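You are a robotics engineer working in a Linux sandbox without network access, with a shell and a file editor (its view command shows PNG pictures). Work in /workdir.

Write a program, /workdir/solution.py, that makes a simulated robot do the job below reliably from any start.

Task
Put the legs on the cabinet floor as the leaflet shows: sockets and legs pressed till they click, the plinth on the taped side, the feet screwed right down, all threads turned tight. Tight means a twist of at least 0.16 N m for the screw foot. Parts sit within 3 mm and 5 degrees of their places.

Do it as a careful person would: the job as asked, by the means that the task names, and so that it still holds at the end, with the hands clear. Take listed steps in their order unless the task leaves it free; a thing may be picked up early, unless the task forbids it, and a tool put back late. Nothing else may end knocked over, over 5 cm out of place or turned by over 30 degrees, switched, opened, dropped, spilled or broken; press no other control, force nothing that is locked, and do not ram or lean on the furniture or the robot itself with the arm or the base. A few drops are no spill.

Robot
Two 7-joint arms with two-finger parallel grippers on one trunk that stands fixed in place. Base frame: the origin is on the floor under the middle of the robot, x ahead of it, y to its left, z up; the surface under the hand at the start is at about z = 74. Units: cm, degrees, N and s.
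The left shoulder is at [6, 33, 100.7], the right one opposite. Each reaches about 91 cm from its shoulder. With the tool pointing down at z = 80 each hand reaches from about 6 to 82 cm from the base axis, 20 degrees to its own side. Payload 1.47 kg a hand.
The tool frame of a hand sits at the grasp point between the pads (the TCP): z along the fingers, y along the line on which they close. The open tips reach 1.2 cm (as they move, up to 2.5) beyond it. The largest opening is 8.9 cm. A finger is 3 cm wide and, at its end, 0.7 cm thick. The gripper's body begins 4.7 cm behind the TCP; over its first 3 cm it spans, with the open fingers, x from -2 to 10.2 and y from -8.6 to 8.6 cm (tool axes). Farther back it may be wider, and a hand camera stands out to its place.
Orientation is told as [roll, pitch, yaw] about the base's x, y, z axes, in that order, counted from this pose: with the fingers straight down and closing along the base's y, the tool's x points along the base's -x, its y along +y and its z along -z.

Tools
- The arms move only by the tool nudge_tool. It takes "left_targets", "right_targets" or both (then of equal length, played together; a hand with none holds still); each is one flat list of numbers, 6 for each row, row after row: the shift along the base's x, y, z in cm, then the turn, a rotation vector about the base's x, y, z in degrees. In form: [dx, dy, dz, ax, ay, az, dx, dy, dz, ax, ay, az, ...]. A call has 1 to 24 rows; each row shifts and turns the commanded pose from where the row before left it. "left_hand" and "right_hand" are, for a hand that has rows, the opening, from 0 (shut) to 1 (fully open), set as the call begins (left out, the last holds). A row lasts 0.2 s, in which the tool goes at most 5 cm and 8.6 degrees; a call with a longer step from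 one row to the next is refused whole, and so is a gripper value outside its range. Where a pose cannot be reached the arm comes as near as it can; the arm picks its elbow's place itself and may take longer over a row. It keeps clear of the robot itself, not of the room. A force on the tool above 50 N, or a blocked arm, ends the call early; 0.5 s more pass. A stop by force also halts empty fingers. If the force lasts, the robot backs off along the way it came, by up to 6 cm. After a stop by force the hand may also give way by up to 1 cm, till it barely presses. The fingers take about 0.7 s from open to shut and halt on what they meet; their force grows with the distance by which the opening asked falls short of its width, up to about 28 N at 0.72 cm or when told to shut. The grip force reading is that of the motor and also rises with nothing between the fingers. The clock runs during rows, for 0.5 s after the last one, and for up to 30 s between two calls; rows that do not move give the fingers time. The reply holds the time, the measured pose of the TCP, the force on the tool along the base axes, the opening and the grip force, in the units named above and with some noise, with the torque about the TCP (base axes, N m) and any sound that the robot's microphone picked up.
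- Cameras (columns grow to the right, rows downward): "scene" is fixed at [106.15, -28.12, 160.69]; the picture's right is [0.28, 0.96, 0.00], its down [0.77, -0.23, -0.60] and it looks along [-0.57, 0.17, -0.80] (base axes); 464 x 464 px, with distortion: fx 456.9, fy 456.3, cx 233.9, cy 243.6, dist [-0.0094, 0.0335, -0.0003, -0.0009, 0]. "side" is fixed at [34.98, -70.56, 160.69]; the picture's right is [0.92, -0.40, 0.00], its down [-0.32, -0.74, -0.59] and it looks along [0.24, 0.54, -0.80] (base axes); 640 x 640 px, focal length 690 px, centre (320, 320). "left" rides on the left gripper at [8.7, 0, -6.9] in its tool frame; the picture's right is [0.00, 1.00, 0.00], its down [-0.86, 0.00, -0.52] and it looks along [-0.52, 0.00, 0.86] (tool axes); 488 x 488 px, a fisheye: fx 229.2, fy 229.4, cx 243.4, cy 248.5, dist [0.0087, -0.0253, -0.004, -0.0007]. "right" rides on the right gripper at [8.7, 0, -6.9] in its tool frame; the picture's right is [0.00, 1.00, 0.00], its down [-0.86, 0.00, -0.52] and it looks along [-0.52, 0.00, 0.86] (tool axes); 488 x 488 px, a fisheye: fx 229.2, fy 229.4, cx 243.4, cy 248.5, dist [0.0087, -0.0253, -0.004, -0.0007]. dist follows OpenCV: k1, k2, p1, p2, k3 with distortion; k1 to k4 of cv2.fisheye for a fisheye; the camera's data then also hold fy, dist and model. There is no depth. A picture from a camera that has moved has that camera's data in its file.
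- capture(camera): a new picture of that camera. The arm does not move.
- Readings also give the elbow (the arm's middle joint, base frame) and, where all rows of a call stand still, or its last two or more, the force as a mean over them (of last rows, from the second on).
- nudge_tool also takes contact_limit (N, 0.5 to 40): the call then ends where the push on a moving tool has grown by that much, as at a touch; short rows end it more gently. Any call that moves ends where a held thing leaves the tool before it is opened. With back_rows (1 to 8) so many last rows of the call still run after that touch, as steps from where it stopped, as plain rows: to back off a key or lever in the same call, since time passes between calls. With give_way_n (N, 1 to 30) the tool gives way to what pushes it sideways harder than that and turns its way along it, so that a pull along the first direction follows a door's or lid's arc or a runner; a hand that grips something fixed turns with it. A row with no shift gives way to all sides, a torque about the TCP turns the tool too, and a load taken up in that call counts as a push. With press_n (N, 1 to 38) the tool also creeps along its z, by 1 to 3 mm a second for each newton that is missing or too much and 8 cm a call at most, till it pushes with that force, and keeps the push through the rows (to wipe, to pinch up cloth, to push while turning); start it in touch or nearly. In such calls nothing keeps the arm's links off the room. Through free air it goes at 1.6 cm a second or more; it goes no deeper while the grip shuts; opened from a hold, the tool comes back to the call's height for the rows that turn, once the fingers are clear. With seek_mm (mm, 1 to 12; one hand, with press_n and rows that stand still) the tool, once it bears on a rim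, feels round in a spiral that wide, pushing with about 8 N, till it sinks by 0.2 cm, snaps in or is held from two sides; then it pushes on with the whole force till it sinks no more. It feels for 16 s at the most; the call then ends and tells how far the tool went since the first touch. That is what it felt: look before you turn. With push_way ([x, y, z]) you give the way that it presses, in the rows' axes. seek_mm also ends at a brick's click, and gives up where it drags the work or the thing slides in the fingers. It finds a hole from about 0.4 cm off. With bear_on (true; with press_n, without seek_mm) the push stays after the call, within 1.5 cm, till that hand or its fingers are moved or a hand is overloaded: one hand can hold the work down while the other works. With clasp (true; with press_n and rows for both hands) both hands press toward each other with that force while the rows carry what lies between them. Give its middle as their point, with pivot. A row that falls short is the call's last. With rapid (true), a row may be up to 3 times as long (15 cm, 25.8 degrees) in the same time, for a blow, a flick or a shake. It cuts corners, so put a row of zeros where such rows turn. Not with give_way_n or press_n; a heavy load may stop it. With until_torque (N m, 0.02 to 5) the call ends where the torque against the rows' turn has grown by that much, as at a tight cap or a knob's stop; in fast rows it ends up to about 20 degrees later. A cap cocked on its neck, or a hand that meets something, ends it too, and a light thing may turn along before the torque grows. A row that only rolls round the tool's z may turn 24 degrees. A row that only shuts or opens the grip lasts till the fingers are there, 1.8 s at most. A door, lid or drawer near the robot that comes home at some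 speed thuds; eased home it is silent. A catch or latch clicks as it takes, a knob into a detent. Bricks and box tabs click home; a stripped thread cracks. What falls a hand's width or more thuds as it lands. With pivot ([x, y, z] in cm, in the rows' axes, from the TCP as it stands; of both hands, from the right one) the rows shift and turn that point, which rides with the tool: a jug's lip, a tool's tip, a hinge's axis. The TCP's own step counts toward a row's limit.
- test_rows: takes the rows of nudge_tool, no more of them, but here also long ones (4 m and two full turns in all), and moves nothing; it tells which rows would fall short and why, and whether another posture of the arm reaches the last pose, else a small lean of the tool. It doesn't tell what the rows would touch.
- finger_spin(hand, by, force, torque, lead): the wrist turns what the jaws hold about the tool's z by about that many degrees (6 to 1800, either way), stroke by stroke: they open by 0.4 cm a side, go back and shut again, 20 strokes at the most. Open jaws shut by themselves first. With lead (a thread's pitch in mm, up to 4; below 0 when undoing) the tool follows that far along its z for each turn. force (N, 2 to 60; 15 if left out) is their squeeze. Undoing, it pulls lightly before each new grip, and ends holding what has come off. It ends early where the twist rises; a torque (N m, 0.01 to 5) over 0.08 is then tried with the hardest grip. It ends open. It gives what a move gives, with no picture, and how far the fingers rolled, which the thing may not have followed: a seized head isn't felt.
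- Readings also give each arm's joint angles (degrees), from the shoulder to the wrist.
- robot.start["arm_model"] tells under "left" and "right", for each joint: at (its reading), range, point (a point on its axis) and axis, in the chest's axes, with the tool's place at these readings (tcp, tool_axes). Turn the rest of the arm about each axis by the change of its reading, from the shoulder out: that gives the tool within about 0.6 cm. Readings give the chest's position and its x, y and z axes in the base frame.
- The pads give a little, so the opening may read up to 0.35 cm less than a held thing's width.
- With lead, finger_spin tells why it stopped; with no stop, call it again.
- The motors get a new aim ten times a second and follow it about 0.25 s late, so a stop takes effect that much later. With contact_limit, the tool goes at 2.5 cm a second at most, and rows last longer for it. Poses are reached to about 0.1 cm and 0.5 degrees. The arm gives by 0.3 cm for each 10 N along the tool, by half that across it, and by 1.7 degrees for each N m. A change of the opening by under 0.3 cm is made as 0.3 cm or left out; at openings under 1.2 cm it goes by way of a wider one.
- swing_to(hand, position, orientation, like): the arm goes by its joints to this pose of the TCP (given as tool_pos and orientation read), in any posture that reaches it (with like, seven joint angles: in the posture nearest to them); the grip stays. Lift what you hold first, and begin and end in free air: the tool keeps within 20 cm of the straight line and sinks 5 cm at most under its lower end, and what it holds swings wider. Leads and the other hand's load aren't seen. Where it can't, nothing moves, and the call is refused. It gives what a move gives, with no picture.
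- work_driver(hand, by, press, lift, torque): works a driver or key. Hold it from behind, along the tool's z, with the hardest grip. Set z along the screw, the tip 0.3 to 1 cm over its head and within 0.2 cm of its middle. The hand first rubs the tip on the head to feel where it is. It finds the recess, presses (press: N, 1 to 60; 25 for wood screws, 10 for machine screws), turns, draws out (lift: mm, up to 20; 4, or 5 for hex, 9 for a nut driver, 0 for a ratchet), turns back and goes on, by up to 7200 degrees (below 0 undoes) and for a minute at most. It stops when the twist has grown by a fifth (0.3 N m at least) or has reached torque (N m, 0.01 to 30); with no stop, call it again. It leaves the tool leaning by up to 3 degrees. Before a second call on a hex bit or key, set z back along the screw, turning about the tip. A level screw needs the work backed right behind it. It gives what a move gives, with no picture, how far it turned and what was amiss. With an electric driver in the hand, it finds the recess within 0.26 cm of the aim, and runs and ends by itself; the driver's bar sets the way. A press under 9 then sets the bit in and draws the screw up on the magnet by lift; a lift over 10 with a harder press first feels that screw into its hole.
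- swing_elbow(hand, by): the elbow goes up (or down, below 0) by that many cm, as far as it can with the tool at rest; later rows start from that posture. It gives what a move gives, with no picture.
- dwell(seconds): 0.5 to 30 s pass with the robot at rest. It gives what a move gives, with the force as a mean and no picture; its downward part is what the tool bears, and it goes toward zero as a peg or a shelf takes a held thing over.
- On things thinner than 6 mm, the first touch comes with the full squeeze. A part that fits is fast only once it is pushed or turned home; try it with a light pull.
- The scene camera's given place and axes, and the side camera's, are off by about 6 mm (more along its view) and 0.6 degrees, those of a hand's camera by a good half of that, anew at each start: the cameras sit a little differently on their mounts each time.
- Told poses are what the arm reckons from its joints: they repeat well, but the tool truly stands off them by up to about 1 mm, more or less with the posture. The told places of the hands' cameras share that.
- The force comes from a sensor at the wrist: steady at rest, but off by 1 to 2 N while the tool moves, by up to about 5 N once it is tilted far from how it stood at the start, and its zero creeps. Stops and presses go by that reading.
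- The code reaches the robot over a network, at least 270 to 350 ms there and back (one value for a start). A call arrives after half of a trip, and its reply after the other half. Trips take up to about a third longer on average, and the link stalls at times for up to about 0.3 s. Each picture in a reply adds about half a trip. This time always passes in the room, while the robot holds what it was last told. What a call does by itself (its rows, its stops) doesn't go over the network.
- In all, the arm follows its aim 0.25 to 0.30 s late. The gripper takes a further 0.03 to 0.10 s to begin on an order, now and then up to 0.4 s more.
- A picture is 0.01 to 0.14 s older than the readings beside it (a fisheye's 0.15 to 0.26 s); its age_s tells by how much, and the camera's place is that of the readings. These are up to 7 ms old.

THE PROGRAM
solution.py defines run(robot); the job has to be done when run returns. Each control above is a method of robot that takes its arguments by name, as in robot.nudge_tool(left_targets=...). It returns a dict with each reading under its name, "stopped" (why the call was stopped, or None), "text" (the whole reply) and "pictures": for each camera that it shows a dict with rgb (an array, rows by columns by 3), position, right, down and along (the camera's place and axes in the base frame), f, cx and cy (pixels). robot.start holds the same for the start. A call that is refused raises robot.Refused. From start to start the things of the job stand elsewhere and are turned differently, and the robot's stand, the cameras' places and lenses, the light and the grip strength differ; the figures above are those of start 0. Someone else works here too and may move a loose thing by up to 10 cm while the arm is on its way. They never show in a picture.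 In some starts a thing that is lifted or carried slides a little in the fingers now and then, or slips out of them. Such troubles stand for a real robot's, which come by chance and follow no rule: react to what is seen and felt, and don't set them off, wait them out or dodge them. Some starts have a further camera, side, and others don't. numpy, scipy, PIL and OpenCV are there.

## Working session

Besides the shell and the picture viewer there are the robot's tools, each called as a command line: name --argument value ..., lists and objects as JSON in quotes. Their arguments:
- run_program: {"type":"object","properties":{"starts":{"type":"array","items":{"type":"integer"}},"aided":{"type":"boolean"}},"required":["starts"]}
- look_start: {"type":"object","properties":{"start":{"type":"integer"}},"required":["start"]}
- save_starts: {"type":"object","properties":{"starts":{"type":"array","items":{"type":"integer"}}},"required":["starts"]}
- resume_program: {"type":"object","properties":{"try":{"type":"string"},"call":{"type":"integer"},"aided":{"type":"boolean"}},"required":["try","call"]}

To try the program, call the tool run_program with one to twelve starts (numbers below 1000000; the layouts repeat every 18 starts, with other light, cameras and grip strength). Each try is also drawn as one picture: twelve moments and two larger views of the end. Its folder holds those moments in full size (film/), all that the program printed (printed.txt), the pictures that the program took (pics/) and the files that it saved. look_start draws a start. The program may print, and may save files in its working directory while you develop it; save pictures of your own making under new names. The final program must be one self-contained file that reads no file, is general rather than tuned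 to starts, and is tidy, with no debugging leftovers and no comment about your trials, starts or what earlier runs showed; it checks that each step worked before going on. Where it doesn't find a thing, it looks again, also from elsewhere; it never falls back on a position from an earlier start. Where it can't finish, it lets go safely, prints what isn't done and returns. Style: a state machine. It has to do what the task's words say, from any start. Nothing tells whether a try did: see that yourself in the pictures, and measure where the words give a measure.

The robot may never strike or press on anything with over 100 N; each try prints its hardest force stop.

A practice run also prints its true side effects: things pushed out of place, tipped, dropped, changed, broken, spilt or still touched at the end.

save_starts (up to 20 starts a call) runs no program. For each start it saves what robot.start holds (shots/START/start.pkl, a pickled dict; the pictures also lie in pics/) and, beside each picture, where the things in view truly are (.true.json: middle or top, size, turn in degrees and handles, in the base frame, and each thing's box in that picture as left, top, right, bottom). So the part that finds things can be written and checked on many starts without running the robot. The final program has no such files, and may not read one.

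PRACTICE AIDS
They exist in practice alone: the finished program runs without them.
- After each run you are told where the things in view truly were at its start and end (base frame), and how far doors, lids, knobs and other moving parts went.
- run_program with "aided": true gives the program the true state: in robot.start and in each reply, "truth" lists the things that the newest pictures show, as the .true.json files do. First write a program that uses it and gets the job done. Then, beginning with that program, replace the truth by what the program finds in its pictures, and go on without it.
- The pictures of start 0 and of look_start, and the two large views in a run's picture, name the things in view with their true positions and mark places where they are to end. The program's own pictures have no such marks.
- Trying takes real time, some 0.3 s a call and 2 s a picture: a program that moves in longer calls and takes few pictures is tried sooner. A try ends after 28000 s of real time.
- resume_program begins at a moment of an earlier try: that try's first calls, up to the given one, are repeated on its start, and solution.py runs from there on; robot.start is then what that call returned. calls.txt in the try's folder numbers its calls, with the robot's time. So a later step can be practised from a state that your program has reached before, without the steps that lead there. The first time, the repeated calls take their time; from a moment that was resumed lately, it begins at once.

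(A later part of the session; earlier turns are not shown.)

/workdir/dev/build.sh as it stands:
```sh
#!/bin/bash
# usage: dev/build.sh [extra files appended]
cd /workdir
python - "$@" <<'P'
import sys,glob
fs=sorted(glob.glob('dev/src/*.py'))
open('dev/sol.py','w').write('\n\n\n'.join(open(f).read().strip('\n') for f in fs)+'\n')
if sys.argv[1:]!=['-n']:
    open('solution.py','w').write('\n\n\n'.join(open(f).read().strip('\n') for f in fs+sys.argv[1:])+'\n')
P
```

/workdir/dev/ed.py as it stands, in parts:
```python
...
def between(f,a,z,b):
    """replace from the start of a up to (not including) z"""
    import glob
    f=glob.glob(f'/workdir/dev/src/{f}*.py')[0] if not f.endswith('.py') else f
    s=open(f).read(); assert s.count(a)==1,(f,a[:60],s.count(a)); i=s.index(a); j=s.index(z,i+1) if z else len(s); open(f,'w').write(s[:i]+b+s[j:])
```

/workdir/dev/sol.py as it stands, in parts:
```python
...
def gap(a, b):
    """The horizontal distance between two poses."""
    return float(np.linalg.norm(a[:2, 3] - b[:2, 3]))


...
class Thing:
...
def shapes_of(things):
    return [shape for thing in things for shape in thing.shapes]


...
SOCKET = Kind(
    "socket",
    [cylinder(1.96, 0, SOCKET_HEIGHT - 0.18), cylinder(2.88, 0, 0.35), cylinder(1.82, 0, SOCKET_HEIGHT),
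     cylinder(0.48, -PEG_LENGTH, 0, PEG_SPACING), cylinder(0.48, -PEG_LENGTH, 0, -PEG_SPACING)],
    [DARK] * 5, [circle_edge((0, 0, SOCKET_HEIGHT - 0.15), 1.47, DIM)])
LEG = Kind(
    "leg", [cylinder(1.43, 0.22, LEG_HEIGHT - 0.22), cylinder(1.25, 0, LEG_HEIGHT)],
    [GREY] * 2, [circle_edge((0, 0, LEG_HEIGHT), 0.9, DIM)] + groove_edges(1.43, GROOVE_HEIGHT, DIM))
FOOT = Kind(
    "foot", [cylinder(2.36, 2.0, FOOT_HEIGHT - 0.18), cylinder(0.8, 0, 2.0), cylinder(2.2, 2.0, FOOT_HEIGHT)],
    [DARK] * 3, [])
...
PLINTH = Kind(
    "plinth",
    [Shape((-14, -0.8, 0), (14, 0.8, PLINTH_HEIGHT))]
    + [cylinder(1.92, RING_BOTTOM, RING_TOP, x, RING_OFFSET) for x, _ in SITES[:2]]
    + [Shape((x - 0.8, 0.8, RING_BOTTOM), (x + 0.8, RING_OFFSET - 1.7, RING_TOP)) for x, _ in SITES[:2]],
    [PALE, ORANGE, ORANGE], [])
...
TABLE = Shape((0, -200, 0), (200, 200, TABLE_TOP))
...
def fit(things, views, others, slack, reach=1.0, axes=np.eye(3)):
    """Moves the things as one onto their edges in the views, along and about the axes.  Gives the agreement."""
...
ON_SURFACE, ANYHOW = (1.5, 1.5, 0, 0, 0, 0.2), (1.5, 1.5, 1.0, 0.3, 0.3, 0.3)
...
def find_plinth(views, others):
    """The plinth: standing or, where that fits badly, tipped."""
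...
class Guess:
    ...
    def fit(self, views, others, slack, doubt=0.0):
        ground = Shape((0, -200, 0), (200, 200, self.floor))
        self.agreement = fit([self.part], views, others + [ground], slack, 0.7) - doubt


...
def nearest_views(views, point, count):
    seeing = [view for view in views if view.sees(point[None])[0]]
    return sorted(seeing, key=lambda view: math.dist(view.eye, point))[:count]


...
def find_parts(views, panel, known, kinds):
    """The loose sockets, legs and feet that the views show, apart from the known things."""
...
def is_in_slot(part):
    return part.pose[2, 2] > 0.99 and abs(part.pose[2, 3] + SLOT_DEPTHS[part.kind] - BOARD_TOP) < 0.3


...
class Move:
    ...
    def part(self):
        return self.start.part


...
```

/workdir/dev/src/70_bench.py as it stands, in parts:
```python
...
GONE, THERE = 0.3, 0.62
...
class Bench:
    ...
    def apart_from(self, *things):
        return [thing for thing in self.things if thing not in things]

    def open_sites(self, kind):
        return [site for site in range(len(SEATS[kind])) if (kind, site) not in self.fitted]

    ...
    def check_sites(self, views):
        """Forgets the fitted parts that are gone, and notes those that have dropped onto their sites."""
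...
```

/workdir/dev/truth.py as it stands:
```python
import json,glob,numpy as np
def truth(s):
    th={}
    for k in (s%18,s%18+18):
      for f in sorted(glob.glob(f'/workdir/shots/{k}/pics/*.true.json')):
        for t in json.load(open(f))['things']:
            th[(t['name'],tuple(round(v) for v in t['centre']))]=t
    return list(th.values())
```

```bash
cd /workdir/dev; cat x7.py; echo ------; cat log.py; echo ------; cat e_inject.py; echo -----; cat lg.py; echo ----; cat t2.py; cat x19.py
```

```text
"""re-run take_stock on a survey of an old run"""
from x6 import *
_MID = {SOCKET: (0, 0, 0.85), LEG: (0, 0, 3.9), FOOT: (0, 0, 1.6), PLINTH: (0, 2.8, 3.4)}
N={'leg socket': SOCKET, 'cabinet leg': LEG, 'screw foot': FOOT, 'plinth board': PLINTH}
for a in sys.argv[1:]:
    run,k=a.split(':'); r=surveys(run)[int(k)]; V=[rv(run,i) for i in r]; B=bench_from(V[0].d); t=time.time()
    ok=B.track_panel(V); B.take_stock(V); T=[x for v in V for x in (v.d['truth'] or [])]
    print(a,ok,'%.0fs'%(time.time()-t),'fitted',[(k.name[0],s) for k,s in B.fitted],'missing',[k.name for k in B.missing()])
    for p in B.loose:
        if not is_in_slot(p) and p.kind is not PLINTH and T:
            c=carry(p.pose,_MID[p.kind]); tt=min((t for t in T if N.get(t['name']) is p.kind),key=lambda t:math.dist(t['centre'],c))
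            print('   ',p.kind.name,pr(p.pose),'err',np.round(c-tt['centre'],2),'true',tt['yaw'],tt['tilt'])
        elif not is_in_slot(p): print('   ',p.kind.name,pr(p.pose))
    off._RUNS.clear()
------
import pickle, time, traceback, os
MOST_SECONDS, MOST_SETBACKS = 3000, 14; _T0 = time.time(); _LOG = []; _VIEWS = []
def _p(p): return '(%.2f %.2f %.2f y%.1f t%.1f)' % (*p[:3, 3], yaw_of(p) / DEG, np.linalg.norm(tilt_of(p[:3, 2])) / DEG)
def _t(p):
    y, t = yaw_and_tilt(p); return '[%.2f %.2f %.2f y%.0f l%.0f]' % (*p[:3, 3], y / DEG, np.linalg.norm(t) / DEG)
_out = open('trace.txt', 'w')
def _w(*a): print(*a, file=_out, flush=True)
_call = Link.call
def _logged(self, control, **kw):
    try:
        r = _call(self, control, **kw)
    except self.robot.Refused as e:
        _w('      REFUSED', control, str(e)[:200]); raise
    self.n = getattr(self, 'n', 0) + 1
    if 'truth' in r and r['truth']: self.truth = r['truth']
    side = kw.get('hand') or kw.get('camera') or ('left' if 'left_targets' in kw else 'right' if 'right_targets' in kw else getattr(self, 'side', 'left'))
    self.side = side
    ex = [l[:170] for l in r['text'].split('\n') if l and not l.startswith(('left_', 'right_', 'chest', 'clock', 'left joints', 'right joints', 'stopped in row'))]
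    opts = ' '.join(f'{k[:7]}={round(v, 2) if isinstance(v, float) else v}' for k, v in kw.items() if not k.endswith('targets') and k not in ('hand', 'position', 'orientation', 'like', 'push_way'))
    rows = len(kw.get(side + '_targets', ())) // 6
    if 'left_tool_pos' in r:
        _w('    ', self.n, r['clock'], side[0], control[:5], rows, opts, r[side + '_tool_pos'], r[side + '_orientation'], 'F', r[side + '_force'], 'T', r[side + '_torque'], 'w', r[side + '_width'], 'q', [round(q) for q in r[side + '_joint angles']], r['stopped'] or '', *ex)
    elif control == 'test_rows':
        if 'fall short' in r['text']: _w('    ', self.n, 'test', r['text'][:400].replace('\n', ' | '))
    return r
Link.call = _logged
_KINDS = {'leg socket': SOCKET, 'cabinet leg': LEG, 'screw foot': FOOT, 'plinth board': PLINTH, 'cabinet floor panel': PANEL}
_MID = {SOCKET: (0, 0, 0.85), LEG: (0, 0, 3.9), FOOT: (0, 0, 1.6), PLINTH: (0, 2.8, 3.4), PANEL: (0, 0, -0.9)}
def _err(job, th):
    c = carry(th.pose, _MID[th.kind]); T = [t for t in getattr(job.link, 'truth', []) if _KINDS.get(t['name']) is th.kind]
    if not T: return ''
    t = min(T, key=lambda t: math.dist(t['centre'], c))
    return 'err %s true yaw %s tilt %s' % (np.round(c - t['centre'], 2), t['yaw'], t['tilt'])
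def _wrap_state(name):
    f = getattr(Job, name)
    def g(self, *a):
        t = time.time(); _w('==', name, 'call', getattr(self.link, 'n', 0), 'clock', self.link.reply['clock'])
        self.state = name
        if time.time() - _T0 > 7500 and name not in ('finish', 'put_back'): print('CAPPED'); return None
        try:
            return f(self, *a)
        except Trouble as e:
            _w('  TROUBLE', e); raise
        except Exception:
            _w('  CRASH', traceback.format_exc()); print('CRASH'); raise
        finally:
            m = self.move
            if name == 'choose' and m: _w('  move', m.start.part.kind.name, m.arm.side, 'cost %.1f' % m.cost, 'site', m.end.site, _p(m.start.part.pose), _t(m.pick), _t(m.place), '%.1fs' % (time.time() - t))
            if name == 'take_stock':
                _w('  stock %.1fs' % (time.time() - t), 'missing', [k.name for k in self.bench.missing()])
                for th in self.bench.things: _w('    ', th.kind.name, _p(th.pose))
            if name in ('choose', 'recover', 'finish'):
                pickle.dump(_VIEWS, open('views.pkl', 'wb'))
    g.__name__ = name
    setattr(Job, name, g)
for _n in 'find_panel calibrate survey take_stock choose pick carry aim set_down insert push_home retry press reach_foot tighten leave_foot recover inspect finish put_back'.split():
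    if hasattr(Job, _n): _wrap_state(_n)
_look = Job.look
def _looked(self, arm):
    global _JOB
    _JOB = self
    v = _look(self, arm)
    _VIEWS.append(dict(tag=self.state, n=self.link.n, side=arm.side, pic=v.picture, tool=arm.pose, width=arm.width, truth=getattr(self.link, 'truth', None),
                       other=self.arms[arm.side == 'left'].pose, mount=arm.camera.mount, held=self.held,
                       part=self.bench.things.index(self.move.start.part) if self.move and self.move.start.part in self.bench.things else None,
                       things=[(t.kind.name, t.pose) for t in self.bench.things], fitted=[(k.name, s, (k, s) in self.bench.home) for k, s in self.bench.fitted]))
    _w('   view', len(_VIEWS) - 1)
    return v
Job.look = _looked
_fit = fit
def fit(things, views, others, slack, *a, **k):
    b = things[0].pose; s = _fit(things, views, others, slack, *a, **k)
    if '_JOB' in globals() and _JOB.state in ('pick', 'aim', 'press', 'reach_foot', 'inspect', 'insert') and things[0].kind in _MID:
        _w('   fit', things[0].kind.name, '%.2f' % s, _p(things[0].pose), 'moved', np.round(things[0].pose[:3, 3] - b[:3, 3], 2), np.round(turn_between(b, things[0].pose) / DEG, 1), _err(_JOB, things[0]))
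    return s
_setback = Job.setback
def _sb(self, what, state):
    _w('  SETBACK', what); print(getattr(self.link, 'n', 0), end=' '); return _setback(self, what, state)
Job.setback = _sb
------
import random
MOST_SECONDS, MOST_SETBACKS = 3600, 22
_carry, _reach, _init = Job.carry, Job.reach_foot, Job.__init__
def _init2(self, robot):
    _init(self, robot); self.rng = r = random.Random(str(robot.start['left_joint angles']) + _SALT)
    self.todo = {SOCKET: {r.randrange(4)}, LEG: {r.randrange(4)}, PLINTH: {0} if r.random() < 0.35 else set(), FOOT: set(r.sample(range(4), 2))}
    self.screwed = 0
Job.__init__ = _init2
def carry_(self):
    move = self.move; kind = move.part.kind; arm = move.arm; n = len(SEATS[kind]) - len(self.bench.open_sites(kind))
    if n not in self.todo[kind]: return _carry(self)
    self.todo[kind].discard(n); arm.raise_elbow()
    poses = self.way(arm, arm.aim, self.over(move.place), None); cut = self.rng.randrange(min(1, len(poses) - 1), len(poses))
    arm.follow([arm.aim] + poses[:cut]); at = arm.pose @ self.held
    arm.nudge(poses[cut:cut + 2] + poses[cut:cut + 2][-1:] * 4, move.grasp.opening)
    _w('DROP', kind.name, _p(at))
    if arm.aim[2, 3] < 90: arm.nudge(arm.line(Z * (90 - arm.aim[2, 3]), 3))
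    arm.set_width(0)
    raise Trouble('let go on purpose: ' + kind.name)
carry_.__name__ = 'carry'; Job.carry = carry_
def reach_(self):
    self.screwed += 1
    if self.screwed == 1: return _reach(self)
    self.bench.home.add(self.key); self.gauged.add(self.key); return self.choose
Job.reach_foot = reach_
_stock = Job.take_stock
def stock_(self, views):
    r = _stock(self, views); T = []
    for d in _VIEWS[-22:]:
        for t in d['truth'] or []:
            if t['name'] in _KINDS and d['tag'] == self.last_tour and t['tilt'] and not any(math.dist(t['centre'], u['centre']) < 0.5 for u in T): T.append(t)
    _w('  TRUE', *['%s %s t%d;' % (_KINDS[t['name']].name, t['centre'], t['tilt']) for t in T]); return r
Job.take_stock = stock_; Job.last_tour = 'survey'
_SALT = 'a'
-----
import sys,pickle
L=pickle.load(open(sys.argv[1]+'/log.pkl','rb'))
a=int(sys.argv[2]) if len(sys.argv)>2 else 0; z=int(sys.argv[3]) if len(sys.argv)>3 else 10**6
for i,(n,kw,o) in enumerate(L,1):
    if not a<=i<=z: continue
    if 'clock' not in o: continue
    h='right' if ('right_targets' in kw or kw.get('hand')=='right') else 'left'
    ex=[l[:150] for l in o['text'].split('\n') if not l.startswith(('left_','right_','chest','clock','left joints','right joints','stopped in row'))]
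    print(i,o['clock'],h[0],n[:6] if n!='nudge_tool' else '',' '.join(f'{k[:7]}={v}' for k,v in kw.items() if not k.endswith('targets') and k!='hand'),*o[h+'_tool_pos'],'|',*o[h+'_orientation'],'F',*o[h+'_force'],'w',o[h+'_width'],'STOP' if o['stopped'] else '',*ex)
----
from off import *
import time
out={}; sol.HOOK=lambda l:0; sol.HOOK2=lambda f,s: SP.append(np.median(s) if s else -1)
for s,f in sets():
    V,cams=views_of(f); B=Bench(); SP=[]
    B.panel=P=find_panel(V[:2]); cal=[v for v in V if v.tag!='zone']
    calibrate(list(cams.values()),P,cal,[])
    B.leaflet=find_leaflet(cal,P); t=time.time()
    B.take_stock(V)
    T=truth(s); line=''
    for p in B.loose[1:]:
        c=carry(p.pose,{SOCKET:(0,0,0.85),LEG:(0,0,3.9),FOOT:(0,0,1.6)}[p.kind])
        tt=min((t for t in T if p.kind.name in t['name'].split()[-1]),key=lambda t:math.dist(t['centre'],c))
        e=c-tt['centre']; a=agreement([p],nearest_views(V,p.middle,6),shapes_of(B.apart_from(p)))
        if np.linalg.norm(e)>0.3 or tt['tilt'] or a<0.85: line+=' %s%.2f/%.2f'%(p.kind.name[0],np.linalg.norm(e),a)
        if np.linalg.norm(e)>0.4 or tt['tilt']: line+='<%.0f,%d>'%(yaw_of(p.pose@pose_of(axes=turn(Z*90*DEG)))/DEG-90,tt['yaw'])
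    be=[min(math.dist(t['centre'][:2],b.pose[:2,3]) for t in T if t['name'] in('leg board','foot board')) for b in B.boards]
    print(s,'%.1fs'%(time.time()-t),len(B.loose),[k.name for k in B.missing()],np.round(be,2),line,np.round(SP,2),"%.2f"%agreement(B.loose[:1],V),flush=True)
    out[s]=([c.mount for c in cams.values()],[(t.kind.name,t.pose) for t in B.things])
pickle.dump(out,open('/workdir/dev/v/found.pkl','wb'))
"""x19.py RUN:x,y,z ... close-ups of the last survey round a point, with what the program believed"""
from x6 import *
import off
ims=[]
for a in sys.argv[1:]:
    run,p=a.split(':'); p=np.array(eval(p)); L,_=runviews(run); r=[i for i,d in enumerate(L) if d['tag']=='survey'][-22:]
    V=[rv(run,i) for i in r]; th=V[-1].things
    for v in nearest_views(V,p,5): ims.append(crop(v,draw(v,[t for t in th if t.kind in ORDER],z=2),p,170,2))
    off._RUNS.clear()
sheet(ims,5)
```

```bash
cd /workdir; grep -nE "DROP|TRUE|stock|Setback|move" runs/017_start8/trace.txt | cut -c1-260 | head -70
```

```text
57:== take_stock call 72 clock 109.1
58:  stock 125.2s missing []
76:  TRUE
78:  move socket left cost 0.0 site 0 (56.20 16.00 76.40 y92.3 t0.0) [56.20 16.00 79.46 y-178 l0] [40.88 -10.60 78.85 y-174 l0] 5.8s
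86:   fit socket 0.98 (56.21 15.96 76.40 y92.3 t0.0) moved [ 0.01 -0.04  0.  ] [0. 0. 0.] err [-0.09  0.06  0.05] true yaw -88.0 tilt 0
97:   fit socket 0.81 (40.86 -10.60 80.82 y95.4 t0.1) moved [ 0.05  0.02 -0.06] [ 0. -0. -0.] err [-0.04  0.    0.07] true yaw -85.0 tilt 0
98:   fit socket 0.72 (40.71 -10.61 80.55 y95.4 t0.1) moved [-0.1   0.01  0.12] [ 0. -0. -0.] err [-0.19 -0.01 -0.2 ] true yaw -85.0 tilt 0
99:   fit socket 0.19 (40.85 -10.63 80.01 y95.4 t0.1) moved [ 0.04 -0.02 -0.02] [-0.  0.  0.] err [-0.05 -0.03 -0.74] true yaw -85.0 tilt 0
100:   fit socket 0.27 (40.70 -10.59 79.64 y95.4 t0.1) moved [-0.11  0.02  0.01] [-0.  0.  0.] err [-0.2   0.   -1.11] true yaw -85.0 tilt 0
101:   fit panel 0.99 (49.28 -19.33 75.79 y-84.4 t0.0) moved [0.02 0.01 0.  ] [0.  0.  0.1] err [-0.02  0.07 -0.01] true yaw -85.0 tilt 0
114:  move socket right cost 0.0 site 1 (41.41 15.42 76.40 y92.3 t0.0) [41.41 15.42 79.46 y-178 l0] [42.74 -29.51 78.85 y-174 l0] 0.6s
122:   fit socket 0.94 (41.45 15.38 76.40 y92.3 t0.0) moved [ 0.04 -0.03  0.  ] [0. 0. 0.] err [-0.05 -0.02  0.05] true yaw -88.0 tilt 0
134:   fit socket 0.94 (42.72 -29.57 80.79 y95.7 t0.1) moved [-0.02  0.    0.01] [ 0. -0.  0.] err [-0.08  0.03  0.04] true yaw -85.0 tilt 0
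135:   fit socket 0.19 (42.71 -29.54 80.34 y95.7 t0.1) moved [-0.03  0.03  0.01] [-0.  0. -0.] err [-0.08  0.06 -0.41] true yaw -85.0 tilt 0
136:   fit socket 0.16 (42.74 -29.53 79.93 y95.7 t0.1) moved [-0.    0.05 -0.01] [-0.  0. -0.] err [-0.06  0.07 -0.82] true yaw -85.0 tilt 0
137:   fit socket 0.09 (42.74 -29.65 79.53 y95.7 t0.1) moved [-0.   -0.07 -0.  ] [-0.  0. -0.] err [-0.06 -0.04 -1.22] true yaw -85.0 tilt 0
138:   fit panel 0.95 (49.29 -19.87 75.79 y-84.7 t0.0) moved [ 0.01 -0.54  0.  ] [ 0.   0.  -0.3] err [-0.11  0.03 -0.01] true yaw -85.0 tilt 0
147:  move socket right cost 0.0 site 3 (48.80 15.71 76.40 y92.3 t0.0) [48.80 15.71 79.46 y-178 l0] [58.63 -28.54 78.85 y-175 l0] 1.4s
152:   fit socket 0.98 (48.83 15.66 76.40 y92.3 t0.0) moved [ 0.04 -0.05  0.  ] [0. 0. 0.] err [-0.07  0.06  0.05] true yaw -88.0 tilt 0
160:DROP socket (51.12 5.47 85.87 y92.8 t0.4)
213:== take_stock call 199 clock 379.1
244:  stock 324.6s missing ['leg']
260:  TRUE socket [42.8, -29.5, 76.7] t2; socket [52.8, 5.4, 78.9] t111; leg [49.2, 4.7, 79.3] t1; leg [73.3, 14.9, 75.4] t90;
262:  move socket left cost 8.9 site None (52.09 4.95 79.23 y-139.9 t110.0) [52.82 5.55 80.09 y40 l40] [53.00 9.11 79.85 y102 l46] 2.5s
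270:   fit socket 0.72 (52.12 4.97 79.23 y-140.1 t110.0) moved [0.03 0.02 0.  ] [-0.  -0.  -0.2] err [-0.06  0.08  0.04] true yaw -54.0 tilt 111
325:== take_stock call 311 clock 618.2
356:  stock 181.5s missing ['leg']
372:  TRUE socket [42.8, -29.5, 76.7] t2; socket [52.8, 5.5, 78.9] t112; leg [73.3, 14.9, 75.4] t90;
374:  move socket left cost 13.8 site None (52.15 5.04 79.23 y-137.5 t110.0) [52.98 5.53 80.07 y43 l41] [53.00 9.11 79.85 y102 l46] 3.0s
380:   fit socket 0.72 (52.19 5.03 79.23 y-137.7 t110.0) moved [ 0.04 -0.01  0.  ] [ 0.   0.  -0.2] err [-0.02  0.07  0.04] true yaw -53.0 tilt 112
434:== take_stock call 419 clock 853.5
466:  stock 238.7s missing ['leg']
482:  TRUE socket [42.8, -29.5, 76.7] t2; socket [52.8, 5.5, 78.9] t113; leg [73.3, 14.9, 75.4] t90;
484:  move socket left cost 13.9 site None (52.20 4.99 79.23 y-134.8 t110.0) [52.72 5.79 80.07 y45 l41] [52.99 9.13 79.85 y102 l46] 3.4s
490:   fit socket 0.62 (52.19 5.01 79.23 y-134.9 t110.0) moved [-0.01  0.02  0.  ] [ 0.   0.  -0.1] err [-0.05  0.08  0.04] true yaw -52.0 tilt 113
546:== take_stock call 530 clock 1087.0
577:  stock 247.3s missing ['leg']
593:  TRUE socket [42.8, -29.5, 76.7] t2; socket [52.9, 5.5, 78.8] t113; leg [73.3, 14.9, 75.4] t90;
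595:  move socket left cost 18.5 site None (52.31 4.92 79.23 y-132.0 t110.0) [52.79 5.75 80.07 y48 l41] [53.00 9.11 79.85 y102 l46] 2.4s
601:   fit socket 0.67 (52.32 4.97 79.23 y-131.9 t110.0) moved [0.   0.04 0.  ] [-0.  -0.   0.1] err [-0.05  0.06  0.14] true yaw -51.0 tilt 113
655:== take_stock call 638 clock 1319.0
687:  stock 179.8s missing ['leg']
703:  TRUE socket [42.8, -29.5, 76.7] t2; socket [52.9, 5.5, 78.8] t113; leg [73.3, 14.9, 75.4] t90;
705:  move socket left cost 21.8 site None (52.28 4.95 79.23 y-130.9 t110.0) [53.05 5.53 80.07 y49 l41] [52.99 9.12 79.85 y102 l46] 2.9s
711:   fit socket 0.71 (52.32 4.94 79.23 y-130.8 t110.0) moved [ 0.04 -0.01  0.  ] [-0.  -0.   0.1] err [-0.06  0.04  0.14] true yaw -50.0 tilt 113
764:== take_stock call 746 clock 1553.0
796:  stock 174.5s missing ['leg']
812:  TRUE socket [42.8, -29.5, 76.7] t2; socket [52.9, 5.7, 78.8] t113; leg [73.3, 14.9, 75.4] t90;
814:  move socket left cost 22.5 site None (52.35 5.11 79.23 y-127.3 t110.0) [52.77 5.98 80.07 y53 l41] [52.99 9.11 79.85 y102 l46] 2.5s
820:   fit socket 0.68 (52.31 5.12 79.23 y-124.9 t110.0) moved [-0.04  0.01  0.  ] [-0.  -0.   2.4] err [-0.13  0.08  0.14] true yaw -45.0 tilt 113
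875:== take_stock call 856 clock 1788.0
906:  stock 194.0s missing ['leg']
922:  TRUE socket [42.8, -29.5, 76.7] t2; socket [52.9, 5.7, 78.8] t113; leg [73.3, 14.9, 75.4] t90;
924:  move socket left cost 27.6 site None (52.31 5.09 79.23 y-128.1 t110.0) [53.04 5.71 80.07 y52 l41] [52.99 9.11 79.85 y102 l46] 2.4s
930:   fit socket 0.78 (52.36 5.16 79.23 y-127.0 t110.0) moved [0.05 0.06 0.  ] [-0.   0.   1.1] err [-0.06  0.1   0.14] true yaw -45.0 tilt 113
984:== take_stock call 964 clock 2021.1
1015:  stock 196.6s missing ['leg']
1031:  TRUE socket [42.8, -29.5, 76.7] t2; socket [52.9, 5.9, 78.8] t113; leg [73.3, 14.9, 75.4] t90;
1033:  move socket left cost 24.3 site None (52.39 5.29 79.23 y-122.4 t110.0) [52.72 6.19 80.07 y58 l41] [53.00 9.11 79.85 y102 l46] 3.0s
1039:   fit socket 0.69 (52.33 5.28 79.23 y-120.8 t110.0) moved [-0.05 -0.01  0.  ] [0.  0.  1.6] err [-0.16  0.07  0.14] true yaw -41.0 tilt 113
1093:== take_stock call 1072 clock 2255.7
1125:  stock 181.8s missing ['leg']
1141:  TRUE socket [42.8, -29.5, 76.7] t2; socket [52.8, 5.9, 78.8] t113; leg [73.3, 14.9, 75.4] t90;
1143:  move socket left cost 32.4 site None (52.30 5.27 79.23 y-124.6 t110.0) [52.99 5.93 80.07 y55 l41] [53.00 9.12 79.85 y102 l46] 2.7s
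1149:   fit socket 0.74 (52.30 5.29 79.23 y-125.9 t110.0) moved [0.   0.02 0.  ] [-0.  -0.  -1.3] err [-0.04  0.04  0.14] true yaw -43.0 tilt 113
1203:== take_stock call 1181 clock 2493.3
1236:  stock 168.1s missing ['leg']
1252:  TRUE socket [42.8, -29.5, 76.7] t2; socket [52.8, 6.1, 78.8] t113; leg [73.3, 14.9, 75.4] t90;
1254:  move socket left cost 10.3 site None (52.28 5.44 79.23 y-121.0 t110.0) [52.60 6.35 80.07 y-121 l41] [50.77 -22.32 79.24 y73 l46] 2.5s
1261:   fit socket 0.54 (52.25 5.51 79.23 y-118.7 t110.0) moved [-0.03  0.07  0.  ] [-0.   0.   2.3] err [-0.17  0.11  0.14] true yaw -39.0 tilt 113
```

```bash
cd /workdir; sed -n '57,77p;244,282p' runs/017_start8/trace.txt | cut -c1-220; cat dev/x6.py dev/off.py | head -120
```

```text
== take_stock call 72 clock 109.1
  stock 125.2s missing []
     panel (49.25 -19.34 75.79 y-84.5 t0.0)
     leaflet (73.63 -21.20 74.00 y3.1 t0.0)
     board (52.68 11.02 76.40 y2.3 t0.0)
     board (51.69 -48.11 76.40 y3.6 t0.0)
     plinth (52.07 -54.54 76.34 y3.5 t0.0)
     socket (41.41 15.42 76.40 y92.3 t0.0)
     socket (63.60 16.28 76.40 y92.3 t0.0)
     socket (48.80 15.71 76.40 y92.3 t0.0)
     socket (56.20 16.00 76.40 y92.3 t0.0)
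     foot (62.37 -41.22 74.70 y0.0 t0.0)
     foot (55.00 -41.68 74.70 y0.0 t0.0)
     foot (47.62 -42.15 74.70 y0.0 t0.0)
     foot (40.23 -42.62 74.70 y0.0 t0.0)
     leg (76.91 15.88 75.43 y-165.5 t90.0)
     leg (41.81 4.55 75.40 y0.0 t0.0)
     leg (49.22 4.84 75.40 y0.0 t0.0)
     leg (56.62 5.12 75.40 y0.0 t0.0)
  TRUE
== choose call 72 clock 109.1
  stock 324.6s missing ['leg']
     panel (49.67 -19.62 75.79 y-86.9 t0.0)
     socket (41.66 -10.54 75.79 y-86.9 t0.0)
     socket (42.70 -29.51 75.79 y-86.9 t0.0)
     leaflet (73.63 -21.20 74.00 y3.1 t0.0)
     board (52.69 11.00 76.40 y2.3 t0.0)
     board (51.69 -48.10 76.40 y3.6 t0.0)
     plinth (52.08 -54.51 76.36 y3.6 t0.0)
     socket (63.58 16.25 76.40 y92.3 t0.0)
     socket (52.09 4.95 79.23 y-139.9 t110.0)
     foot (55.01 -41.69 74.70 y0.0 t0.0)
     foot (62.37 -41.22 74.70 y0.0 t0.0)
     foot (47.62 -42.15 74.70 y0.0 t0.0)
     foot (40.25 -42.61 74.70 y0.0 t0.0)
     leg (76.94 15.91 75.43 y-165.3 t90.0)
     leg (41.84 4.56 75.40 y0.0 t0.0)
  TRUE socket [42.8, -29.5, 76.7] t2; socket [52.8, 5.4, 78.9] t111; leg [49.2, 4.7, 79.3] t1; leg [73.3, 14.9, 75.4] t90;
== choose call 238 clock 475.7
  move socket left cost 8.9 site None (52.09 4.95 79.23 y-139.9 t110.0) [52.82 5.55 80.09 y40 l40] [53.00 9.11 79.85 y102 l46] 2.5s
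== pick call 238 clock 475.7
     239 507.7 r swing 0 by=15 [71.82, -38.55, 99.0] [18.9, -6.5, -76.2] F [0.5, -0.3, -0.2] T [0.04, 0.06, 0.0] w 8.88 q [-29, 25, 29, 90, -16, 48, -100]  right hand out of reach, approached as far as the arm can: row 1
     241 511.3 r nudge 11 right_h=1.0 [43.98, -46.98, 103.01] [0.1, 0.3, -100.2] F [0.5, -0.1, 0.0] T [0.01, 0.08, 0.0] w 8.88 q [-42, -15, 19, 121, 6, 73, -105] 
     242 512.6 r swing 0  [43.99, -46.98, 102.99] [0.0, 0.3, -100.1] F [0.5, -0.1, -0.1] T [0.02, 0.09, 0.0] w 8.88 q [-42, -15, 19, 121, 6, 73, -105] 
     244 517.5 l nudge 18 left_ha=0.86 [52.87, 5.51, 87.51] [-0.2, 40.0, 39.9] F [1.3, -0.6, -0.7] T [0.03, 0.2, -0.11] w 7.6 q [-8, 40, 34, 87, 14, 78, -123] 
     245 518.9 l dwell 0 seconds=0.5 [52.84, 5.53, 87.54] [-0.2, 40.0, 40.0] F [1.3, -0.5, -0.9] T [0.01, 0.21, -0.11] w 7.6 q [-8, 40, 34, 87, 14, 78, -123] 
   view 43
   fit socket 0.72 (52.12 4.97 79.23 y-140.1 t110.0) moved [0.03 0.02 0.  ] [-0.  -0.  -0.2] err [-0.06  0.08  0.04] true yaw -54.0 tilt 111
     247 520.7 l nudge 1  [52.8, 5.57, 85.07] [-0.2, 40.0, 40.0] F [1.2, -0.4, -0.6] T [0.02, 0.18, -0.1] w 7.6 q [-8, 42, 33, 88, 13, 75, -124] 
     248 524.1 l nudge 13 contact=5 [52.9, 5.54, 81.33] [-0.3, 39.9, 39.9] F [1.2, -0.6, -0.3] T [0.01, 0.16, -0.1] w 7.6 q [-7, 46, 32, 89, 12, 71, -125] stopped in row 12 (left hand): the force on the tool changed by a
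  TROUBLE the fingers met something over the socket
  SETBACK the fingers met something over the socket
== recover call 248 clock 524.1
     249 525.7 l nudge 3 left_ha=0.99 [52.89, 5.51, 81.25] [-0.2, 39.9, 40.0] F [1.0, -0.5, -0.8] T [0.02, 0.17, -0.1] w 8.8 q [-7, 46, 32, 89, 12, 71, -125] 
     250 527.9 l nudge 6  [52.87, 5.49, 92.98] [-0.1, 39.9, 39.8] F [1.3, -0.1, -0.6] T [0.0, 0.18, -0.09] w 8.8 q [-9, 37, 36, 83, 15, 84, -120] 
== survey call 250 clock 527.9
     252 530.9 l nudge 8 left_ha=1.0 [46.64, -18.11, 90.95] [0.5, 0.2, 38.4] F [0.6, 0.6, -0.5] T [-0.08, 0.09, 0.0] w 8.8 q [35, 43, 27, 68, -19, 73, -81] 
     253 532.3 l dwell 0 seconds=0.5 [46.64, -18.1, 90.95] [0.4, 0.2, 38.4] F [0.2, 0.6, -0.2] T [-0.09, 0.02, 0.01] w 8.8 q [35, 43, 27, 68, -19, 73, -81] 
   view 44
     256 537.3 l nudge 15 left_ha=1.0 [46.64, -18.04, 90.92] [0.3, 25.0, 128.4] F [0.9, -0.1, -0.3] T [0.01, 0.1, -0.04] w 8.8 q [40, 24, 12, 106, -9, 26, 6] 
"""re-run surveys of old runs offline: panel tracking, site checks"""
from off import *
import off,time
def bench_from(d):
    B=Bench(); T=[Thing(KINDS[n],p.copy()) for n,p in d['things']]; B.panel=T[0]
    for t in T[1:]:
        if t.kind is LEAFLET: B.leaflet=t
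        elif t.kind is BOARD: B.boards[B.boards.index(None)]=t
        else:
            s=[i for i in range(len(SEATS[t.kind])) if gap(B.seat(t.kind,i),t.pose)<0.05 and t.pose[2,3]-B.seat(t.kind,i)[2,3]<1.25]
            if s and B.leaflet is None: B.fitted[t.kind,s[0]]=t; B.home.add((t.kind,s[0]))
            else: B.loose.append(t)
    return B
def surveys(run):
    L,_=runviews(run); out=[]; i=0
    while i<len(L):
        if L[i]['tag']=='survey':
            j=i
            while j<len(L) and j<i+14 and L[j]['tag']=='survey': j+=1
            out.append(range(i,j)); i=j
        else: i+=1
    return out
if __name__=='__main__':
  for a in sys.argv[1:]:
    s,k=a.split(':'); run='011_start'+s; r=surveys(run)[int(k)]; V=[rv(run,i) for i in r]; B=bench_from(V[0].d); b=B.panel.pose; t=time.time()
    ok=B.track_panel(V); T=[x for v in V for x in v.d['truth'] if 'panel' in x['name']][-1]
    print(a,ok,'moved %.1f %.0f'%(gap(b,B.panel.pose),np.linalg.norm(turn_between(b,B.panel.pose))/DEG),'err',np.round(B.panel.pose[:2,3]-T['centre'][:2],1),'%.0f'%(wrap(yaw_of(B.panel.pose)-T['yaw']*DEG)/DEG),'%.0fs'%(time.time()-t),
      ' '.join('%s%d:%.2f/%.1f'%(k[0].name[0],k[1],*B.sighting(p,V)) for k,p in B.fitted.items()),'| open',' '.join('%s%d:%.2f/%.1f'%(k.name[0],i,*B.sighting(Thing(k,B.rest_on(k,i)),V)) for k in [B.due_kind()] for i in B.open_sites(k)),flush=True)
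    off._RUNS.clear()
import sys,glob,pickle,numpy as np,cv2
sys.path.insert(0,'/workdir/dev')
from sol import *
import sol
from truth import truth
class FakeArm0:
    def __init__(s,side): s.side=side; s.mount=np.eye(4); s.gains=np.ones(3)/140
def sets():
    return sorted((int(f.split('start')[1].split('/')[0]),f) for f in glob.glob('/workdir/runs/00[89]_start*/views.pkl'))
def views_of(f):
    L=pickle.load(open(f,'rb')); arms={s:Camera() for s in ('left','right')}
    V=[]
    for v in L:
        scr=[s.at(v['tool']) for s in finger_shapes(v['width'])+PALM]+[s.at(v['other']) for s in finger_shapes(8.9)+PALM+WRIST]
        w=View(v['pic'],arms[v['side']],scr); w.side=v["side"]; w.tag=v['tag']; w.tool=v['tool']; V.append(w)
    return V,arms
def sheet(ims,cols,size=None,out='/workdir/dev/v/a.png'):
    if size: ims=[cv2.resize(i,(size,size),interpolation=cv2.INTER_AREA) for i in ims]
    ims=list(ims)+[ims[0]*0]*(-len(ims)%cols)
    cv2.imwrite(out,np.vstack([np.hstack(ims[i:i+cols]) for i in range(0,len(ims),cols)])[...,::-1])
def true_panel(s):
    t=[t for t in truth(s) if 'panel' in t['name']][0]
    return flat_pose(t['centre'][0],t['centre'][1],75.8,t['yaw']*DEG)
def draw(v,things,others=(),z=1,box=None):
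    im=(255*np.clip(v.rgb/2.0,0,1)**0.7).astype(np.uint8)
    im=cv2.resize(im,None,fx=z,fy=z,interpolation=cv2.INTER_CUBIC)
    for t in things:
        oth=[s for o in things if o is not t for s in o.shapes]+list(others)
        for m in matches_of([t],[v],oth,0.2):
            ok=m.weights*(np.abs(m.misses())<1.2)>0.5
            for p,k in zip(m.pixels(),ok): cv2.circle(im,tuple(int(round(x*16)) for x in (p+0.5)*z-0.5),16 if z>1 else 10,(0,255,0) if k else (255,0,0),-1,cv2.LINE_AA,4)
    return im
def pr(p): return '(%.2f %.2f %.2f yaw %.1f tilt %.1f)'%(*p[:3,3],yaw_of(p)/DEG,np.linalg.norm(tilt_of(p[:3,2]))/DEG)
KINDS={k.name:k for k in (PANEL,SOCKET,LEG,FOOT,PLINTH,LEAFLET,BOARD)}
def loaded(s):
    V,cams=views_of(dict(sets())[s]); m,th=pickle.load(open('/workdir/dev/v/found.pkl','rb'))[s]
    for c,x in zip(cams.values(),m): c.mount=x
    return V,[Thing(KINDS[n],p) for n,p in th]
def true_parts(s):
    out=[]
    for t in truth(s):
        n=t['name'].split()[-1]
        if n in('socket','leg','foot') and t['tilt']==0:
            k=KINDS[n]; z={'socket':76.4,'leg':75.4,'foot':round(t['centre'][2]-1.6,1)}[n]
            out.append(Thing(k,flat_pose(*t['centre'][:2],z,t['yaw']*DEG)))
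    return out
_RUNS={}
def runviews(run):
    if run not in _RUNS: _RUNS[run]=(pickle.load(open(f'/workdir/runs/{run}/views.pkl','rb')),{s:Camera() for s in ('left','right')})
    return _RUNS[run]
def rv(run,i):
    L,cams=runviews(run); v=L[i]; cam=cams[v['side']]
    def mk(v):
        cam.mount=v['mount']
        scr=[s.at(v['tool']) for s in finger_shapes(v['width'])+PALM]+[s.at(v['other']) for s in finger_shapes(8.9)+PALM+WRIST]
        return View(v['pic'],cam,scr)
    if cam.gains is None: mk([u for u in L if u['side']==v['side']][0])
    w=mk(v); w.d=v; w.things=[Thing(KINDS[n],p) for n,p in v['things']]; w.part=w.things[v['part']] if v['part'] is not None else None
    if v['held'] is not None: w.part.pose=v['tool']@v['held']
    return w
def crop(v,im,pt,half,z):
    c=(v.project(np.array([pt]))[0]*z).astype(int); im=np.pad(im,((half,half),(half,half),(0,0)))
    c=np.clip(c,0,im.shape[0]-2*half-1)
    return im[c[1]:c[1]+2*half,c[0]:c[0]+2*half].copy()
def dim_mask(v,im):
    m=cv2.resize(v.is_open.astype(np.uint8),im.shape[1::-1],interpolation=cv2.INTER_NEAREST)
    e=cv2.morphologyEx(m,cv2.MORPH_GRADIENT,np.ones((2,2),np.uint8))>0; im[e]=(255,255,0); return im
```

```bash
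cd /workdir/dev; cat ed.py; python3 - <<'E'
from ed import *
between('70','    def take_stock(self, views):','        self.boards = [find_board', '''    def is_still_there(self, part, views):
        trial = Thing(part.kind, part.pose)
        others = shapes_of(self.apart_from(part)) + [TABLE]
        score = fit([trial], nearest_views(views, part.middle, 6), others, ON_SURFACE[:5] + (0,), 0.3)
        return score > THERE and gap(trial.pose, part.pose) < 0.25

    def take_stock(self, views):
        """Finds the loose parts and their boards anew, but for the parts that are seen to be still in their slots."""
        before = self.loose
        self.loose = [part for part in before
                      if part.kind is not PLINTH and is_in_slot(part) and self.is_still_there(part, views)]
        self.check_sites(views)
        known = self.assembly + [self.leaflet] * bool(self.leaflet)
        if self.open_sites(PLINTH):
            self.loose += filter(None, [find_plinth(views, shapes_of(known))])
        kinds = [kind for kind in (SOCKET, LEG, FOOT) if self.open_sites(kind)]
        self.loose += find_parts(views, self.panel, known + self.loose, kinds)
        self.loose = [part for part in self.loose if sum(math.dist(part.middle, place) < 1 for place in self.doubted) < 2]
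''')
E
grep -n "def take_stock" -A26 src/70_bench.py; ./build.sh -n; grep -nE "DROP|TRUE|stock |SETBACK" ../runs/017_start9/trace.txt | cut -c1-200 | tail -24;  grep -nE "DROP|TRUE|stock |SETBACK" ../runs/017_start3/trace.txt | cut -c1-200 | tail -24
```

```text
def sub(f,a,b):
    import glob
    f=glob.glob(f'/workdir/dev/src/{f}*.py')[0] if not f.endswith('.py') else f
    s=open(f).read(); assert s.count(a)==1,(f,a[:60],s.count(a)); open(f,'w').write(s.replace(a,b))
def between(f,a,z,b):
    """replace from the start of a up to (not including) z"""
    import glob
    f=glob.glob(f'/workdir/dev/src/{f}*.py')[0] if not f.endswith('.py') else f
    s=open(f).read(); assert s.count(a)==1,(f,a[:60],s.count(a)); i=s.index(a); j=s.index(z,i+1) if z else len(s); open(f,'w').write(s[:i]+b+s[j:])
103:    def take_stock(self, views):
104-        """Finds the loose parts and their boards anew, but for the parts that are seen to be still in their slots."""
105-        before = self.loose
106-        self.loose = [part for part in before
107-                      if part.kind is not PLINTH and is_in_slot(part) and self.is_still_there(part, views)]
108-        self.check_sites(views)
109-        known = self.assembly + [self.leaflet] * bool(self.leaflet)
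110-        if self.open_sites(PLINTH):
111-            self.loose += filter(None, [find_plinth(views, shapes_of(known))])
112-        kinds = [kind for kind in (SOCKET, LEG, FOOT) if self.open_sites(kind)]
113-        self.loose += find_parts(views, self.panel, known + self.loose, kinds)
114-        self.loose = [part for part in self.loose if sum(math.dist(part.middle, place) < 1 for place in self.doubted) < 2]
115-        self.boards = [find_board(slots, self.loose, board) for slots, board in zip(BOARD_SLOTS, self.boards)]
116-        for part in self.loose:
117-            if part.kind is SOCKET and is_in_slot(part):
118-                part.pose = flat_pose(*part.pose[:3, 3], yaw_of(self.boards[0].pose) + 90 * DEG)
119-            elif part.kind is SOCKET and part.pose[2, 2] > 0.99:
120-                settle_pegs(part, nearest_views(views, part.middle, 10), before)
121-            elif part.kind is SOCKET and part.pose[2, 2] > 0.5:
122-                align_by_ribs(part, nearest_views(views, part.middle, 10), 44)
123-
124-    def confirm(self, part, views):
125-        """Fits a loose part to close views.  Tells whether it is where it was thought to be."""
126-        before, middle, enough = part.pose, part.middle, 0.55 if is_in_slot(part) else 0.45
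127-        slack = ON_SURFACE if part.kind is PLINTH or abs(before[2, 2]) < 0.99 else ON_SURFACE[:5] + (0,)
128-        if fit([part], views, shapes_of(self.apart_from(part)) + [TABLE], slack, 0.7) > enough and gap(before, part.pose) < 0.8:
129-            return True
318:  SETBACK the socket missed its place
337:  SETBACK the socket does not go in
392:== take_stock call 334 clock 660.6
393:  stock 45.9s missing []
411:  TRUE socket [76.2, -17.6, 77.4] t14; leg [86.0, 17.5, 75.4] t90; foot [80.9, -30.0, 75.6] t50;
564:DROP leg (71.19 4.72 82.11 y-3.9 t90.5)
567:  SETBACK let go on purpose: leg
616:== take_stock call 509 clock 1051.0
617:  stock 22.7s missing []
635:  TRUE socket [75.4, -17.2, 76.7] t1; leg [64.4, 1.6, 77.2] t89; foot [80.9, -30.0, 75.6] t50;
789:DROP plinth (64.11 -20.06 85.82 y97.5 t0.2)
791:  SETBACK let go on purpose: plinth
840:== take_stock call 686 clock 1399.4
841:  stock 23.2s missing []
859:  TRUE plinth [58.9, -20.1, 78.2] t28; foot [60.3, -31.7, 76.4] t3; foot [80.9, -30.0, 75.6] t50;
861:  SETBACK no plinth can be taken
907:== take_stock call 745 clock 1505.4
908:  stock 16.8s missing []
926:  TRUE plinth [58.9, -20.1, 78.2] t28; foot [60.3, -31.7, 76.4] t3; foot [80.9, -30.0, 75.6] t50;
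928:  SETBACK no plinth can be taken
974:== take_stock call 804 clock 1609.5
975:  stock 22.6s missing []
993:  TRUE plinth [58.9, -20.1, 78.2] t28; foot [60.3, -31.7, 76.4] t3; foot [80.9, -30.0, 75.6] t50;
995:  SETBACK no plinth can be taken
57:== take_stock call 72 clock 104.8
58:  stock 129.6s missing []
76:  TRUE
197:DROP socket (56.51 2.09 85.88 y91.7 t0.2)
200:  SETBACK let go on purpose: socket
249:== take_stock call 226 clock 420.9
250:  stock 146.8s missing []
268:  TRUE socket [55.0, 1.4, 77.6] t19; leg [79.7, 12.1, 75.4] t90;
451:DROP leg (56.22 -0.76 81.13 y-15.2 t0.2)
454:  SETBACK let go on purpose: leg
504:== take_stock call 424 clock 791.6
534:  stock 129.7s missing ['leg']
551:  TRUE leg [50.9, -7.3, 78.5] t114;
553:  SETBACK no leg can be taken
600:== take_stock call 522 clock 979.3
630:  stock 134.9s missing ['leg']
647:  TRUE leg [50.9, -7.3, 78.5] t114;
649:  SETBACK no leg can be taken
696:== take_stock call 620 clock 1159.5
726:  stock 90.5s missing ['leg']
743:  TRUE leg [50.9, -7.3, 78.5] t114;
745:  SETBACK no leg can be taken
```

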